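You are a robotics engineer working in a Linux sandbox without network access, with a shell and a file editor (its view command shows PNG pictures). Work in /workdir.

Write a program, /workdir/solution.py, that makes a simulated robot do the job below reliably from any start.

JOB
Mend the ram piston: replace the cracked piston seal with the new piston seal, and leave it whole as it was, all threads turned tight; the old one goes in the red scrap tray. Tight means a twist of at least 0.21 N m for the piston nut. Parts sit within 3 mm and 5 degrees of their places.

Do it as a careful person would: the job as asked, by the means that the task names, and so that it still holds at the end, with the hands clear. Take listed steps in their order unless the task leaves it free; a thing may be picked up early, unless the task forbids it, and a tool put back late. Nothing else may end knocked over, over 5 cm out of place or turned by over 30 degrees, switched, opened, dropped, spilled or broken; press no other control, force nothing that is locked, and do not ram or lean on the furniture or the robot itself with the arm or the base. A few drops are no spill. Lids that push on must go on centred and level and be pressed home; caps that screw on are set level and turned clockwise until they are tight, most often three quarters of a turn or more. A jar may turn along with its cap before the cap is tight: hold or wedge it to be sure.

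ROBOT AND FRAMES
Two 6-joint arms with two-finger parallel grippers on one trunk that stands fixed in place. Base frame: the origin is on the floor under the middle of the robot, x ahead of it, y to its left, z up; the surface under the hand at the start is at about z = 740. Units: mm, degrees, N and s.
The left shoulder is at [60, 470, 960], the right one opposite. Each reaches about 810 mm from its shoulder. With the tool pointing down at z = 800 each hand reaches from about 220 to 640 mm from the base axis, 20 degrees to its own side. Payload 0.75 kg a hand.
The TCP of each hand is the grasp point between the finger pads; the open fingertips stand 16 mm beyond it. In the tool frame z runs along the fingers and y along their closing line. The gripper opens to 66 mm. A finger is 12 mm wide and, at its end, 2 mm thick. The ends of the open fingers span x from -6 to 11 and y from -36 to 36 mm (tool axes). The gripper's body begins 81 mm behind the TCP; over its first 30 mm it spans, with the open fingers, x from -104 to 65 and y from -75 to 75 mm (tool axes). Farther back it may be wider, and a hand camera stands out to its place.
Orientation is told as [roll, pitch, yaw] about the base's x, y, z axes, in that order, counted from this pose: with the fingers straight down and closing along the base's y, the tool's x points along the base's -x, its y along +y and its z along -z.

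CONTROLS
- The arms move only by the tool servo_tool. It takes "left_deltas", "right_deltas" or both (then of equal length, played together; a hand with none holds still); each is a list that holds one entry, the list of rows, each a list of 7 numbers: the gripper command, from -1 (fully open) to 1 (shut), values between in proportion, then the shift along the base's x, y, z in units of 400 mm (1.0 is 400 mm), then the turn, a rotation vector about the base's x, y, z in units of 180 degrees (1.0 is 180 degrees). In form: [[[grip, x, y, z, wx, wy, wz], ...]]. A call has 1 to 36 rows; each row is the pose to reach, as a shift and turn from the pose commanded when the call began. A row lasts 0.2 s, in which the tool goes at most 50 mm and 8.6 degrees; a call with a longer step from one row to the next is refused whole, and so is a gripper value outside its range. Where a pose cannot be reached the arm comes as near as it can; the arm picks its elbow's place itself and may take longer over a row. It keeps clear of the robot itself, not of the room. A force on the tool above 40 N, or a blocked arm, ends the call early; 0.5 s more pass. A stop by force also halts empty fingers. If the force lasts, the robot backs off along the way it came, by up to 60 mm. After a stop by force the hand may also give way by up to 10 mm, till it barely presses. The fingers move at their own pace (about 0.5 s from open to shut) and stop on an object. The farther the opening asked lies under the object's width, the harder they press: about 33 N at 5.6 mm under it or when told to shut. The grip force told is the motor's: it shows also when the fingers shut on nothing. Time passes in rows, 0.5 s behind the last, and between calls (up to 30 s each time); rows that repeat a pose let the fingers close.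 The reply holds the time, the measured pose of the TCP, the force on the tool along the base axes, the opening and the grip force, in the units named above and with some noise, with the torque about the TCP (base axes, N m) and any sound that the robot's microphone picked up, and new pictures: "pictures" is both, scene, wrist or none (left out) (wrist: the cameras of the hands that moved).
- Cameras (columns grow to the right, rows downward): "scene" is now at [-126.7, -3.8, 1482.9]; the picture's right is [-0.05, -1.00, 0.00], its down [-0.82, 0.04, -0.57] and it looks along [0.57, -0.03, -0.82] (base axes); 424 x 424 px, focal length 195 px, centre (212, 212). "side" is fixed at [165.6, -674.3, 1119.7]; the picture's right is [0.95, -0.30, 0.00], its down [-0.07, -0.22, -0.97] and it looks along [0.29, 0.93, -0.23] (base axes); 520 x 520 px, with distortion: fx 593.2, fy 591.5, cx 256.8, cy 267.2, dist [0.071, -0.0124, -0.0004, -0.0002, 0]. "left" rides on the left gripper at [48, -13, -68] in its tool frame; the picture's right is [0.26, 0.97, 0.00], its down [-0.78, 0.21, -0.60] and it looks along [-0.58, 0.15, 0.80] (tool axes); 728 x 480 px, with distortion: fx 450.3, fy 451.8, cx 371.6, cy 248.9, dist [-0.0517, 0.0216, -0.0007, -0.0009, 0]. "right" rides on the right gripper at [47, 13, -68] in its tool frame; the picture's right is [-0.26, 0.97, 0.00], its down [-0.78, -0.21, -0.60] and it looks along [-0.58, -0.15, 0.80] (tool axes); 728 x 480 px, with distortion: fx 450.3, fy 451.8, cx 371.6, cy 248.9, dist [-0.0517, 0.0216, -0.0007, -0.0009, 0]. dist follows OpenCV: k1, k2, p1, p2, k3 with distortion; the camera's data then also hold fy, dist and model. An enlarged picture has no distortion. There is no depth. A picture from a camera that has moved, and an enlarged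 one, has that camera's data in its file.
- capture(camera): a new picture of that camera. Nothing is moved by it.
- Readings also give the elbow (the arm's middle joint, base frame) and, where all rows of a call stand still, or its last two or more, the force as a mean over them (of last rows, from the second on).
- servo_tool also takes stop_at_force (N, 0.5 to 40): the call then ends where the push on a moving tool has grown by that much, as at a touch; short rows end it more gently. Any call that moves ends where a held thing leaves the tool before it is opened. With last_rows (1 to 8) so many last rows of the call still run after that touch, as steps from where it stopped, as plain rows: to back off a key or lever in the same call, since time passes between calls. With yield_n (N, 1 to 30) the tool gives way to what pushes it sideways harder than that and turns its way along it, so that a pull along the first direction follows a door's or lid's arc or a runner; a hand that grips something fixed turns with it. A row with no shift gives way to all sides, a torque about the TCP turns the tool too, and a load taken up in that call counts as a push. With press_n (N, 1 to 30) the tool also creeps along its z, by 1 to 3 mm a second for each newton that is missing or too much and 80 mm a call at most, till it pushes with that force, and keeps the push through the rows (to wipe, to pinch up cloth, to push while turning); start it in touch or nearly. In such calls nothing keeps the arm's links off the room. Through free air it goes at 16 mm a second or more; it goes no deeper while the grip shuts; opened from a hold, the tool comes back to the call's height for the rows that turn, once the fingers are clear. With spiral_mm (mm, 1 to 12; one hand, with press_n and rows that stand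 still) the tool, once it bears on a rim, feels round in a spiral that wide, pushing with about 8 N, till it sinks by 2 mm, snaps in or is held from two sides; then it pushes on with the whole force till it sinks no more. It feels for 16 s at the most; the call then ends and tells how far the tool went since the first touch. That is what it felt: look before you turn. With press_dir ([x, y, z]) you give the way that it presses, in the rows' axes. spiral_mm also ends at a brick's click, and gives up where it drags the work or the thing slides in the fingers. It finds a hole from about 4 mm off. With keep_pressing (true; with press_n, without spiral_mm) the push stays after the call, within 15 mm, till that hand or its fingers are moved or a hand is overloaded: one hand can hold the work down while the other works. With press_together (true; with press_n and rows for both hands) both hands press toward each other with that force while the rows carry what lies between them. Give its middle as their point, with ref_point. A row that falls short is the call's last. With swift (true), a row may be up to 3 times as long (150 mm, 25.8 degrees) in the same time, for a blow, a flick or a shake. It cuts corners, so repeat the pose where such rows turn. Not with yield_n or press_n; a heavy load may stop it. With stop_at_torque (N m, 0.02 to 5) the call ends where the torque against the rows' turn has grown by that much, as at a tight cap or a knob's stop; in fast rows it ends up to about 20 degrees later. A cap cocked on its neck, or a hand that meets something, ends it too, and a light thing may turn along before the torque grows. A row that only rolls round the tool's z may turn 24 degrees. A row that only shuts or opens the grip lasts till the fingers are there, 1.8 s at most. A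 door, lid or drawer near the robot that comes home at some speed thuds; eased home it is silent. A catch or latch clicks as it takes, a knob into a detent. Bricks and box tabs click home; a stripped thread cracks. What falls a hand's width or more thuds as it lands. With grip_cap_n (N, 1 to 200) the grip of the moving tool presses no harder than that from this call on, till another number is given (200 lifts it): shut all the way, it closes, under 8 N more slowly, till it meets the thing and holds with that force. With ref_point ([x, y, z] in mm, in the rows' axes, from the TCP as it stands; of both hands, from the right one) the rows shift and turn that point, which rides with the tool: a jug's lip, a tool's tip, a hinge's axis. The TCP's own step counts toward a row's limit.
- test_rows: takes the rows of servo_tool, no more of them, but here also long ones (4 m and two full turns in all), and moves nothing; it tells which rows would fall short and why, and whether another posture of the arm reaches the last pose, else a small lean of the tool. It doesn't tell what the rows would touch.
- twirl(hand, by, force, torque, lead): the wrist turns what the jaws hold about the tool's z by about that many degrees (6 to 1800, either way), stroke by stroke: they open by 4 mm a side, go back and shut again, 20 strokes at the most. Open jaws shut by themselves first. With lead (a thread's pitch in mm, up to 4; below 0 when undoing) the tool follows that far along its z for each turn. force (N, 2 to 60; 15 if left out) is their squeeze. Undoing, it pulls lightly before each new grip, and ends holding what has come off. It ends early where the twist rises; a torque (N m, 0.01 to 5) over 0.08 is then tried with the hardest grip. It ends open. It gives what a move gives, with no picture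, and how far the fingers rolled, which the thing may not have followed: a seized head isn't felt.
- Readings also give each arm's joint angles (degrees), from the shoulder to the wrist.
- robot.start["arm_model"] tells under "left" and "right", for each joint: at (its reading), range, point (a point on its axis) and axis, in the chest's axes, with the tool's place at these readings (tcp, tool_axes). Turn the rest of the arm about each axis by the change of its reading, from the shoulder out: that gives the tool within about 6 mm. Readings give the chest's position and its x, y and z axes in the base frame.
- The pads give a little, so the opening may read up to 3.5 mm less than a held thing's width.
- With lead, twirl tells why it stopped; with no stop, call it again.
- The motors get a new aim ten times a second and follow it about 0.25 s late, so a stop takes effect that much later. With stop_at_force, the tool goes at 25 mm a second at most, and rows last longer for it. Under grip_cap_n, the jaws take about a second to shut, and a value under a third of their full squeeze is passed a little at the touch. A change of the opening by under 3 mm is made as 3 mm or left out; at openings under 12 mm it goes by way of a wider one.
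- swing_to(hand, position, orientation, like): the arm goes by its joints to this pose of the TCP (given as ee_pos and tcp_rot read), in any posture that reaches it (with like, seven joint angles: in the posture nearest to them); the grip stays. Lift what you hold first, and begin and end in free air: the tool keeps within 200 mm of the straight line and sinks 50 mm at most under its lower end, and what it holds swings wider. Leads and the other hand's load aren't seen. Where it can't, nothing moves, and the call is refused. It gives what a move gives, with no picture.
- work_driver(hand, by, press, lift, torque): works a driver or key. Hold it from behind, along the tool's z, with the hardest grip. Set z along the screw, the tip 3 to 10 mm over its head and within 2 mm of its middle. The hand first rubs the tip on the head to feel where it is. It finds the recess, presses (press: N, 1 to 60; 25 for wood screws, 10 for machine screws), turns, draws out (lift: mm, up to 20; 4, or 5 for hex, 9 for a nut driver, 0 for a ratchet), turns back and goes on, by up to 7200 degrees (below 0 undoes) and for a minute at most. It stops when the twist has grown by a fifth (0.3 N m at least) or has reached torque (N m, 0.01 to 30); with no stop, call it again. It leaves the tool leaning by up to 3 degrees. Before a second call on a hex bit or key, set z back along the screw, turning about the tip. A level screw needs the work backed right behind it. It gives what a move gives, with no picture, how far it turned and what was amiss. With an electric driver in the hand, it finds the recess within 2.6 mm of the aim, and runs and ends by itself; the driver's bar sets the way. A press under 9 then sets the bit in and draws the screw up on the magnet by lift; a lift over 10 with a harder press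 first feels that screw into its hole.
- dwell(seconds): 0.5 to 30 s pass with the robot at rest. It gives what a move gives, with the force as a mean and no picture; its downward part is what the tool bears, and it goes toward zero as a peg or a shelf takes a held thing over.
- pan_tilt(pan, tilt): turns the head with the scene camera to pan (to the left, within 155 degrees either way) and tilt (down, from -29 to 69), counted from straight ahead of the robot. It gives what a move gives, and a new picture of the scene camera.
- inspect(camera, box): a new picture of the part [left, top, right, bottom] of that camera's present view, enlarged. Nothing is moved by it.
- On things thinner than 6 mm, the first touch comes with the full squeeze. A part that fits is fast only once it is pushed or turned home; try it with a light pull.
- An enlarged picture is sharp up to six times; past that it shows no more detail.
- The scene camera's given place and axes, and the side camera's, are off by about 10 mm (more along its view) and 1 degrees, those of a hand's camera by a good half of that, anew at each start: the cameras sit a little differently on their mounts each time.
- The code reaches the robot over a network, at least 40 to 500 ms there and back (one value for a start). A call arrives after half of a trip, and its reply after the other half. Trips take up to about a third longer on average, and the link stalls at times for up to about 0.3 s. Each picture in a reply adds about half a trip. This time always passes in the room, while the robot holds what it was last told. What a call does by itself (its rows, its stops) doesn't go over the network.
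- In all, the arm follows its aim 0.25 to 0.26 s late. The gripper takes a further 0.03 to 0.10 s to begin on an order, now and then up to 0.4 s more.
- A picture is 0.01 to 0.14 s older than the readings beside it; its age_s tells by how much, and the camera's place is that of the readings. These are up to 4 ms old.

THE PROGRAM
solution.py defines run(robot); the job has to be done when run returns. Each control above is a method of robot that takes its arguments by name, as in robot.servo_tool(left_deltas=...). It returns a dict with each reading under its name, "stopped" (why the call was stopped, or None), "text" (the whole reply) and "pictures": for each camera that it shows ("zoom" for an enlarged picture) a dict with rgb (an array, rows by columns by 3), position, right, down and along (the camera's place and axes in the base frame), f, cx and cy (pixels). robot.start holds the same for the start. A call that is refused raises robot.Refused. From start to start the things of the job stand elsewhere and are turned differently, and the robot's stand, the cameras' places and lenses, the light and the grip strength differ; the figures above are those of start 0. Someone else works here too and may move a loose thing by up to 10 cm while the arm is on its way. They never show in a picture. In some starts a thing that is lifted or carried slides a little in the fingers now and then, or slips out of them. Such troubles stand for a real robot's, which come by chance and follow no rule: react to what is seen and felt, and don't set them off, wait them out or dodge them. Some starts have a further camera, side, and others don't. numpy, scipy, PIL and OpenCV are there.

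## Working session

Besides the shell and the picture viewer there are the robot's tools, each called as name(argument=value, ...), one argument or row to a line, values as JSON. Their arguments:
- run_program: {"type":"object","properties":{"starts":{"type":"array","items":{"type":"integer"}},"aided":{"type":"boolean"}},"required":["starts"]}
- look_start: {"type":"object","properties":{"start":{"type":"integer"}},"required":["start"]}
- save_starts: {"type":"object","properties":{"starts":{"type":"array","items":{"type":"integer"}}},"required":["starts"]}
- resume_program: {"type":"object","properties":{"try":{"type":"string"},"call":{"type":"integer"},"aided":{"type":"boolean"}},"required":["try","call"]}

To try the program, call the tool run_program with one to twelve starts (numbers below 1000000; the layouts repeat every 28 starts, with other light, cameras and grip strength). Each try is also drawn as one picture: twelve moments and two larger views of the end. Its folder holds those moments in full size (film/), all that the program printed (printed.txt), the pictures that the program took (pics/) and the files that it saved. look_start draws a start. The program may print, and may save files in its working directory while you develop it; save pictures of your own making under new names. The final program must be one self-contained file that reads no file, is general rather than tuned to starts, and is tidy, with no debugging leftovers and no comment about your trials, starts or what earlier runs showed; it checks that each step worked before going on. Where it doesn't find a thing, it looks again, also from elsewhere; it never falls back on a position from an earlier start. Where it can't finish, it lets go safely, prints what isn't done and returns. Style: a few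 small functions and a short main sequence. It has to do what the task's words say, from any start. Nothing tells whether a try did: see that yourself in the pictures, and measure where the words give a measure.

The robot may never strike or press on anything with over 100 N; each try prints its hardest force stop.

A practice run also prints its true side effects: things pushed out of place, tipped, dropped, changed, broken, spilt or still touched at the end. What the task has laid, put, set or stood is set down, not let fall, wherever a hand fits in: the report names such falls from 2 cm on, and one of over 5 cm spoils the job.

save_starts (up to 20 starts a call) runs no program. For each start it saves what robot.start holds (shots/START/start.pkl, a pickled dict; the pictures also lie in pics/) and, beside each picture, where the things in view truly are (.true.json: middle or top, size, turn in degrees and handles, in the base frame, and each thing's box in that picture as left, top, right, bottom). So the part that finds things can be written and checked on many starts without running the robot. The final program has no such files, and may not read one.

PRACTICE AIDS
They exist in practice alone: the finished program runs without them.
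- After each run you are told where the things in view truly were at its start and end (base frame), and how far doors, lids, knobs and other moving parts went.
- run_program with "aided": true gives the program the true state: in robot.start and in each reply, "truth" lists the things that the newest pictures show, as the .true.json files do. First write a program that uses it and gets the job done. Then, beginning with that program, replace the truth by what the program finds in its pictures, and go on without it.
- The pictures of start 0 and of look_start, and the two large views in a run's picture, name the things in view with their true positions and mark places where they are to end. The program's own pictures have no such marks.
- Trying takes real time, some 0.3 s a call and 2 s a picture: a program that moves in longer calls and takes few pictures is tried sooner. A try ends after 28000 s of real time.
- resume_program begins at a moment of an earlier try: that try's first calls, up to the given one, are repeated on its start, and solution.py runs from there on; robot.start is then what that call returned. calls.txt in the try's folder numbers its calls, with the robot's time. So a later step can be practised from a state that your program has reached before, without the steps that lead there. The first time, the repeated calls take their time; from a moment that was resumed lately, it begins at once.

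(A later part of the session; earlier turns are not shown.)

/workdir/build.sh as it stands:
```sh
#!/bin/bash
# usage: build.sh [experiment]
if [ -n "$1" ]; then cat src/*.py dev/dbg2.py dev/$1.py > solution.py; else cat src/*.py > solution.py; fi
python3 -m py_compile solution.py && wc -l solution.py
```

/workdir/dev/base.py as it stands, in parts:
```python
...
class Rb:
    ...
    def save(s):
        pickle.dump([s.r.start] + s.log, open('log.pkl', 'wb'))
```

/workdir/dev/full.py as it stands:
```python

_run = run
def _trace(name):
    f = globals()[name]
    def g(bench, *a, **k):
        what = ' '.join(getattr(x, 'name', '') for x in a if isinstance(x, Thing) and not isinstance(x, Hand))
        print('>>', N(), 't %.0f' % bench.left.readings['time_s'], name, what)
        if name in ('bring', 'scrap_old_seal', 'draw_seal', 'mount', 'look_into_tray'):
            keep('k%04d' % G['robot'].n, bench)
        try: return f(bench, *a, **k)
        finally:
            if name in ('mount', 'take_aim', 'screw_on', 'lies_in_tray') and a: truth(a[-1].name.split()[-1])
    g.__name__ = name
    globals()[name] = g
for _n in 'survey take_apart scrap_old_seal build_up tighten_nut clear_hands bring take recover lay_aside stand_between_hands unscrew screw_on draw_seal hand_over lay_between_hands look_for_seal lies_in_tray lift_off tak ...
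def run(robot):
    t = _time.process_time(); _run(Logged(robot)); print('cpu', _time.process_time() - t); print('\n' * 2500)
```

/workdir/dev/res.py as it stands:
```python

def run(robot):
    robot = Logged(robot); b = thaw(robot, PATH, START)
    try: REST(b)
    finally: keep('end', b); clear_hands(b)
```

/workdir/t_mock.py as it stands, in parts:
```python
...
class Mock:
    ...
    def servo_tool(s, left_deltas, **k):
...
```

View /workdir/runs/037_start231/film.png

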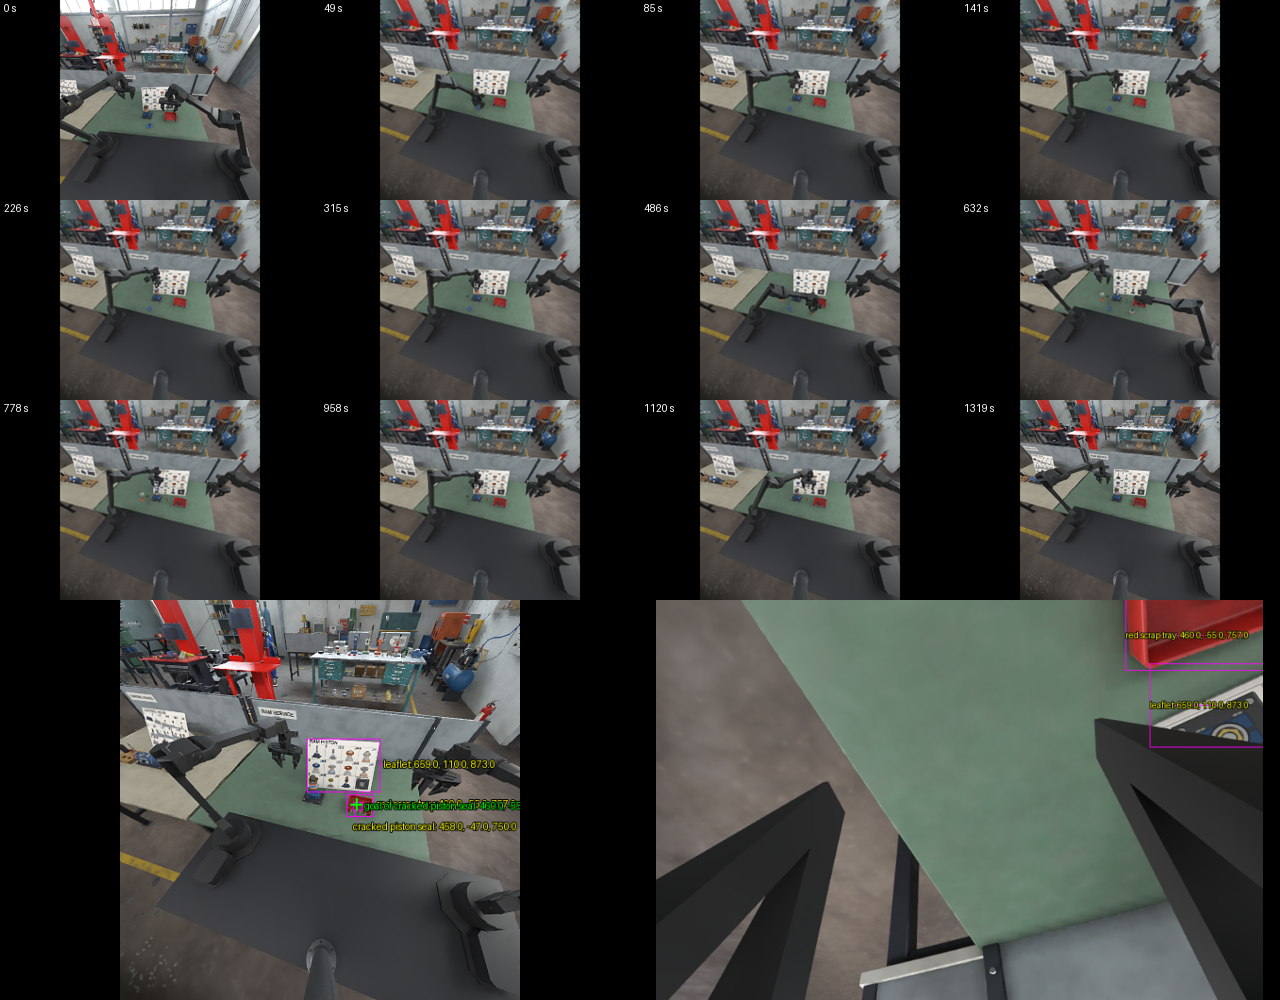

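View /workdir/runs/037_start225/film.png

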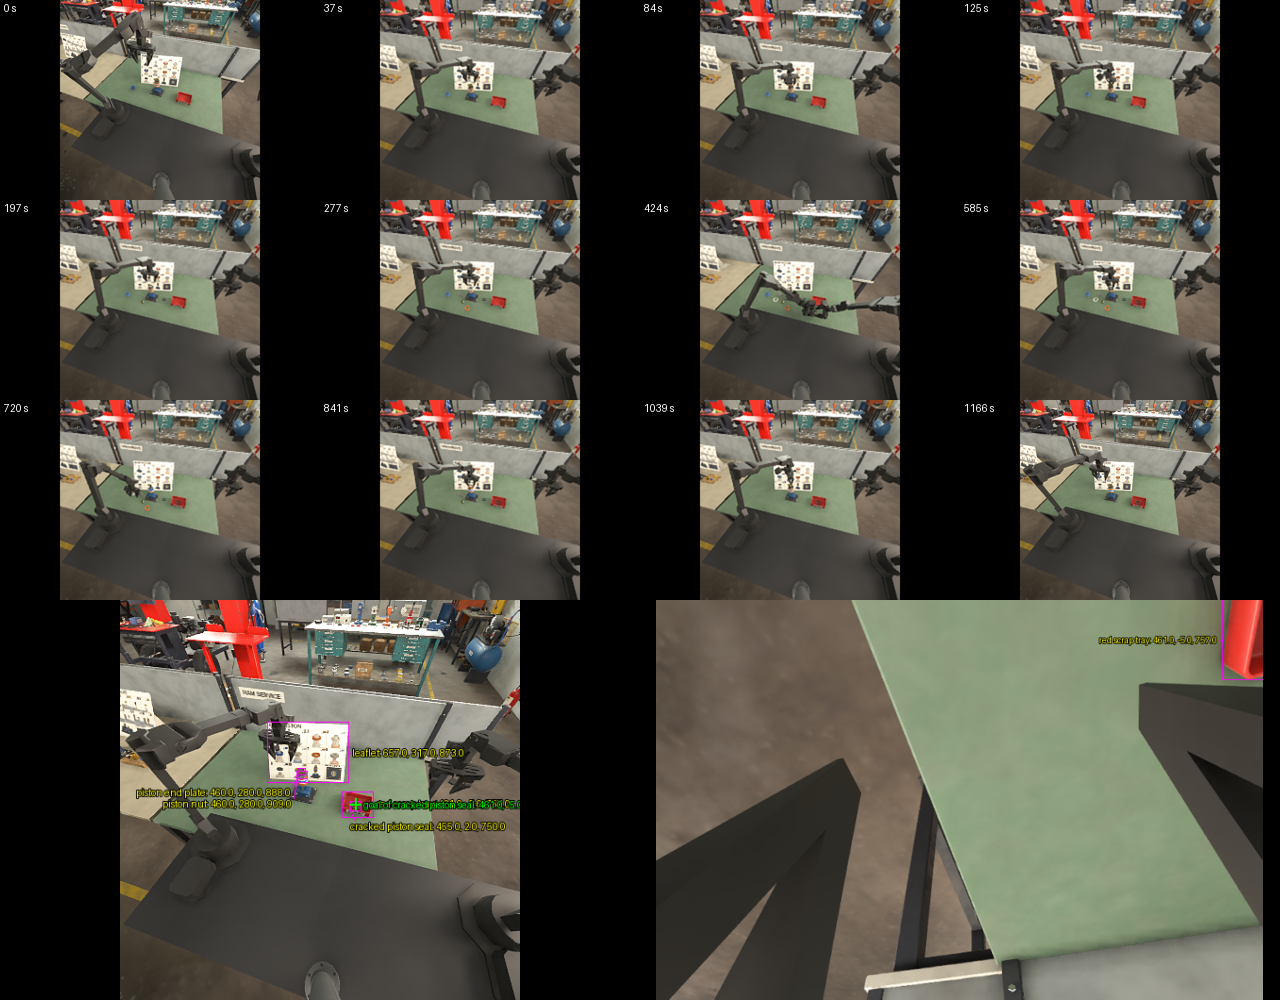

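```bash
cd /workdir && ls runs/037_start231/pics | tail -12; sed -n 1,5p runs/037_start231/calls.txt; cat mk.sh; cat dev/dbg2.py | head -120
```

```text
661_left.json
661_left.png
690_left.json
690_left.png
694_left.json
694_left.png
705_left.json
705_left.png
724_left.json
724_left.png
797_left.json
797_left.png
1 3.1 s servo_tool
2 4.6 s servo_tool
3 6.2 s servo_tool
4 7.1 s servo_tool
5 8.8 s servo_tool
#!/bin/bash
# usage: mk.sh run keepname start 'python body using b'
cat src/*.py dev/dbg2.py dev/full.py dev/res.py > solution.py
python3 - "$@" >> solution.py <<'P'
import sys
print("PATH, START = '/workdir/runs/%s/%s.pkl', %s" % tuple(sys.argv[1:4]))
print('def REST(b):\n' + '\n'.join('    ' + l for l in sys.argv[4].split('\n')))
P
python3 -m py_compile solution.py && wc -l solution.py

import pickle as _pk, sys as _sys, time as _time
np.set_printoptions(precision=1, suppress=True, linewidth=200)
class Logged:
    def __init__(s, robot): s._r = robot; s.start = robot.start; s.Refused = robot.Refused; s.n = 0; s._f = open('log.pkl', 'wb'); _pk.dump(robot.start, s._f); s.last = robot.start; G['robot'] = s
    def __getattr__(s, name):
        def f(**k):
            o = getattr(s._r, name)(**k); s.n += 1; _pk.dump((name, k, o), s._f); s._f.flush(); s.last = o
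            if 'truth' in o and o.get('pictures'): G['truth'] = o['truth']
            snd = [l for l in o['text'].split('\n') if 'sound' in l.lower() or 'heard' in l.lower()]
            if o['stopped'] or snd: print('   !! #%d' % s.n, o['stopped'], snd)
            return o
        return f
G = {'k': 0, 'depth': 0, 'verbose': False}
def N(): return '#%d' % G['robot'].n if 'robot' in G else ''
def P(T): return '%s %s' % (T[:3, 3], turn_of(T[:3, :3]))
def show(h, tag=''):
    T = h.pose
    print('   ', N(), h.name[0], tag, T[:3, 3], turn_of(T[:3, :3] @ DOWN), 'F', h.value('ft_force'), 'Tz', h.value('torque')[2], 'w', h.value('width'))
def extra(o):
    print('   ', [l for l in o['text'].split('\n') if not l.startswith(('left_', 'right_', 'chest', 'head', 'time_s', 'left joints', 'right joints'))])
def truth(*names):
    print('      truth', [(t['name'][:9], t.get('centre'), t.get('tilt')) for t in G.get('truth', []) if any(n in t['name'] for n in names)])
def overlay(view, pose, edges, name):
    C = inv(view.pose) @ pose; E = edges(inv(C)[:3, 3]); uv = view.project(put(C, E[:, :3])); im = view.rgb.copy()
    for p in (uv[view.sees(uv)] if len(uv) else []): cv2.circle(im, tuple((p * 16).astype(int)), 12, (255, 0, 255), -1, cv2.LINE_AA, 4)
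    cv2.imwrite(name + '.jpg', im[..., ::-1], [cv2.IMWRITE_JPEG_QUALITY, 92])
_best_fit = best_fit
def best_fit(view, thing, guesses, spread):
    q, pose = _best_fit(view, thing, guesses, spread); G['k'] += 1
    print('   ', N(), 'fit', thing.name, 'on', thing.base.name, 'q %.2f' % q, P(pose), 'moved', difference(thing.pose, pose)[:3], 'tilt %.1f' % tilt_of(pose))
    if 'robot' in G:
        overlay(view, pose, thing.edges(pose), 'ov%03d_%s' % (G['robot'].n, thing.name.replace(' ', '_')))
        _pk.dump((G['robot'].n, view.pose, view.free > 0, thing.name, thing.base.name, thing.pose, pose, q), open('fits.pkl', 'ab'))
    return q, pose
_search = View.search
def _s(self, marks, places, *a):
    p, sc = _search(self, marks, places, *a)
    if len(places) != 2025: print("   ", N(), "search", p, "%.2f" % sc)
    return p, sc
View.search = _s
def _wrap_hand(name, always=True):
    f = getattr(Hand, name)
    def g(self, *a, **k):
        n0 = G['robot'].n if 'robot' in G else 0
        r = f(self, *a, **k)
        if 'robot' in G and G['robot'].n > n0 and (always or G['verbose']):
            tag = name + '(%d)' % (G['robot'].n - n0)
            if name in ('settle', 'feel_in'): tag += ' miss %s' % difference(self.pose, a[0])
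            if name in ('push', 'roll', 'jaws'): tag += ' %.1f' % a[0]
            if name == 'push': tag += ' -> %.1f' % r
            show(self, tag)
        return r
    setattr(Hand, name, g)
for _n in ('settle', 'push', 'roll', 'jaws', 'feel_in'): _wrap_hand(_n)
_ff = Hand.fit_fingers
def _ff2(self):
    q, T = _ff(self); print('   ', N(), self.name, 'fingers q %.2f' % q, inv(T)[:3, 3]); return q, T
Hand.fit_fingers = _ff2
for _n in ('move', 'relax'): _wrap_hand(_n, False)
def keep(name, bench):
    things = {}
    for k, t in list(vars(bench).items()) + [('stack%d' % i, t) for i, t in enumerate(bench.stack)]:
        if isinstance(t, Thing):
            things[t.name] = dict(base=t.base.name if t.base else None, place=t.place, **({a: getattr(t, a) for a in ('error', 'grip', 'command', 'sag', 'mount')} if isinstance(t, Hand) else {}))
    _pk.dump((things, bench.head_error, bench.floor, getattr(bench, 'extra', None), dict(bench.left.readings, pictures=None)), open('%s.pkl' % name, 'wb')); print('KEEP', name, N(), 't', bench.left.readings['time_s'])
class _Start:
    def __init__(s, r, st): s._r = r; s.start = st
    def __getattr__(s, n): return getattr(s._r, n)
def thaw(robot, path, start):
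    st = _pk.load(open('/workdir/shots/%d/start.pkl' % start, 'rb'))
    b = Bench(_Start(robot, st)); things, b.head_error, b.floor, b.extra, rd = _pk.load(open(path, 'rb'))
    b.left.readings.update(rd); b.left.readings.update({k: v for k, v in robot.start.items() if k != 'pictures'})
    by = {t.name: t for t in list(vars(b).values()) + b.stack if isinstance(t, Thing)}
    for t in by.values(): t.load = []
    for n, d in things.items():
        t = by[n]; t.base = by.get(d.pop('base')); vars(t).update(d)
        if t.base: t.base.load.append(t)
    return b
```

```bash
cd /workdir && python3 - <<'E'
import glob,os
from PIL import Image, ImageDraw
ims=[]
for s in range(224,236):
    f=sorted(glob.glob(f'runs/037_start{s}/pics/*left*.png')+glob.glob(f'runs/037_start{s}/pics/*left*.jpg'))[-1]
    im=Image.open(f).convert('RGB').crop((150,40,600,440)).resize((360,320))
    ImageDraw.Draw(im).text((4,4),f'{s} {os.path.basename(f)}',fill=(255,255,0))
    ims.append(im)
W=Image.new('RGB',(360*4,320*3))
for i,im in enumerate(ims): W.paste(im,((i%4)*360,(i//4)*320))
W.save('end037.png')
E
```

```text
(no output)
```

View /workdir/end037.png

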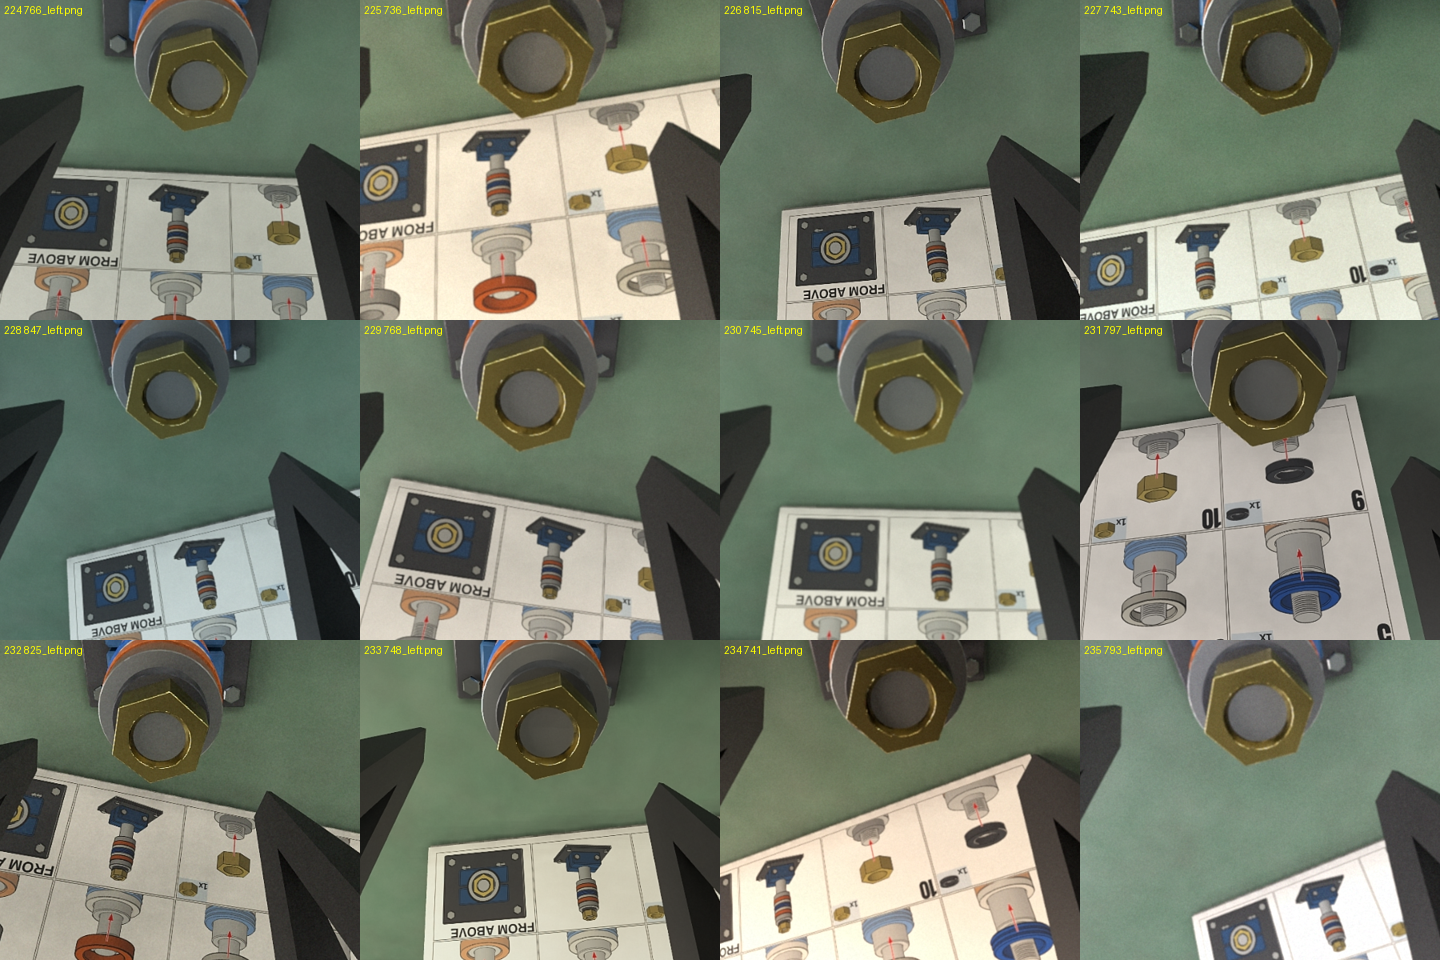

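```bash
cd /workdir && cat > solution.py <<'E'
def show(tag, r):
    print(tag, 'twist', r['left_torque'][2], 'width', r['left_width'], 'wrist', r['left_joint angles'][6], 'z', r['left_ee_pos'][2])

def run(robot):
    show('at last tightening step', robot.start)
    show('held', robot.dwell(seconds=1))
    for i in range(16):
        show('ccw %d' % (3 * i + 3), robot.servo_tool(left_deltas=[[[1, 0, 0, 0, 0, 0, 3 / 180]] * 2]))
    show('open', robot.servo_tool(left_deltas=[[[-1, 0, 0, 0, 0, 0, 0]] * 4]))
    for a in (-10, 10):
        show('free air %d' % a, robot.servo_tool(left_deltas=[[[-1, 0, 0, 0, 0, 0, a / 180]] * 2]))
E
```

```text
(no output)
```

resume_program(
  try="runs/037_start231",
  call=728,
)

```text
start 231: the program ran to its end; ended at 1327 s after 20 calls; force stops 0; side effects: none; picture: runs/038_start231/film.png
truly, at the start (base frame, mm): piston body middle [460.0, 230.0, 854.0], turned -90.0 degrees; guide ring middle [460.0, 230.0, 842.0], turned -90.0 degrees; back-up ring middle [460.0, 230.0, 850.0], turned -90.0 degrees; new piston seal middle [327.0, 173.0, 746.0], turned 61.0 degrees; back-up ring middle [460.0, 230.0, 869.0], turned -90.0 degrees; guide ring middle [460.0, 230.0, 878.0], turned -90.0 degrees; piston end plate middle [460.0, 230.0, 888.0], turned -90.0 degrees; thrust washer middle [460.0, 230.0, 898.0], turned -90.0 degrees; piston nut middle [460.0, 230.0, 909.0], turned -90.0 degrees; cracked piston seal middle [460.0, 230.0, 860.0], turned -90.0 degrees; scrap top [460.0, -55.0, 744.0], turned -90.0 degrees; red scrap tray middle [460.0, -55.0, 757.0], turned -90.0 degrees
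truly, at the end (base frame, mm): piston body middle [460.0, 230.0, 854.0], turned -86.0 degrees; guide ring middle [460.0, 229.0, 842.0], turned -86.0 degrees; back-up ring middle [460.0, 229.0, 850.0], turned -86.0 degrees; new piston seal middle [460.0, 229.0, 860.0], turned 74.0 degrees; back-up ring middle [461.0, 230.0, 869.0], turned -88.0 degrees; guide ring middle [460.0, 229.0, 878.0], turned -87.0 degrees; piston end plate middle [460.0, 230.0, 889.0], turned -86.0 degrees; thrust washer middle [460.0, 230.0, 899.0], turned -81.0 degrees; piston nut middle [460.0, 230.0, 910.0], turned 179.0 degrees; cracked piston seal middle [458.0, -47.0, 750.0], turned -173.0 degrees; scrap top [460.0, -55.0, 744.0], turned -90.0 degrees; leaflet middle [659.0, 110.0, 873.0], turned -81.0 degrees; red scrap tray middle [460.0, -55.0, 757.0], turned -90.0 degrees
at last tightening step twist 0.72 width 29.1 wrist -104.8 z 922.4
held twist 0.4 width 29.1 wrist -105.3 z 922.4
ccw 3 twist -0.36 width 29.1 wrist -104.4 z 922.4
ccw 6 twist -0.61 width 29.1 wrist -101.6 z 922.4
ccw 9 twist -0.46 width 29.1 wrist -98.6 z 922.4
ccw 12 twist -0.42 width 29.1 wrist -95.4 z 922.4
ccw 15 twist -0.33 width 29.1 wrist -92.1 z 922.4
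ccw 18 twist -0.27 width 29.1 wrist -89.5 z 922.4
ccw 21 twist -0.24 width 29.1 wrist -86.2 z 922.4
ccw 24 twist -0.2 width 29.1 wrist -83.1 z 922.4
ccw 27 twist -0.16 width 29.1 wrist -80.0 z 922.4
ccw 30 twist -0.19 width 29.1 wrist -77.0 z 922.4
ccw 33 twist -0.21 width 29.1 wrist -74.2 z 922.4
ccw 36 twist -0.18 width 29.1 wrist -71.1 z 922.4
ccw 39 twist -0.17 width 29.1 wrist -67.8 z 922.5
ccw 42 twist -0.17 width 29.1 wrist -64.9 z 922.5
ccw 45 twist -0.21 width 29.1 wrist -62.0 z 922.4
ccw 48 twist -0.17 width 29.1 wrist -58.9 z 922.4
open twist -0.04 width 65.9 wrist -58.6 z 922.4
free air -10 twist 0.04 width 65.9 wrist -68.1 z 922.4
free air 10 twist -0.1 width 65.9 wrist -59.0 z 921.4
```

```bash
cd /workdir && ./build.sh && cmp solution.py solution_037.py && cmp solution.py runs/037_start231/solution.py && echo restored
```

```text
1395 solution.py
restored
```

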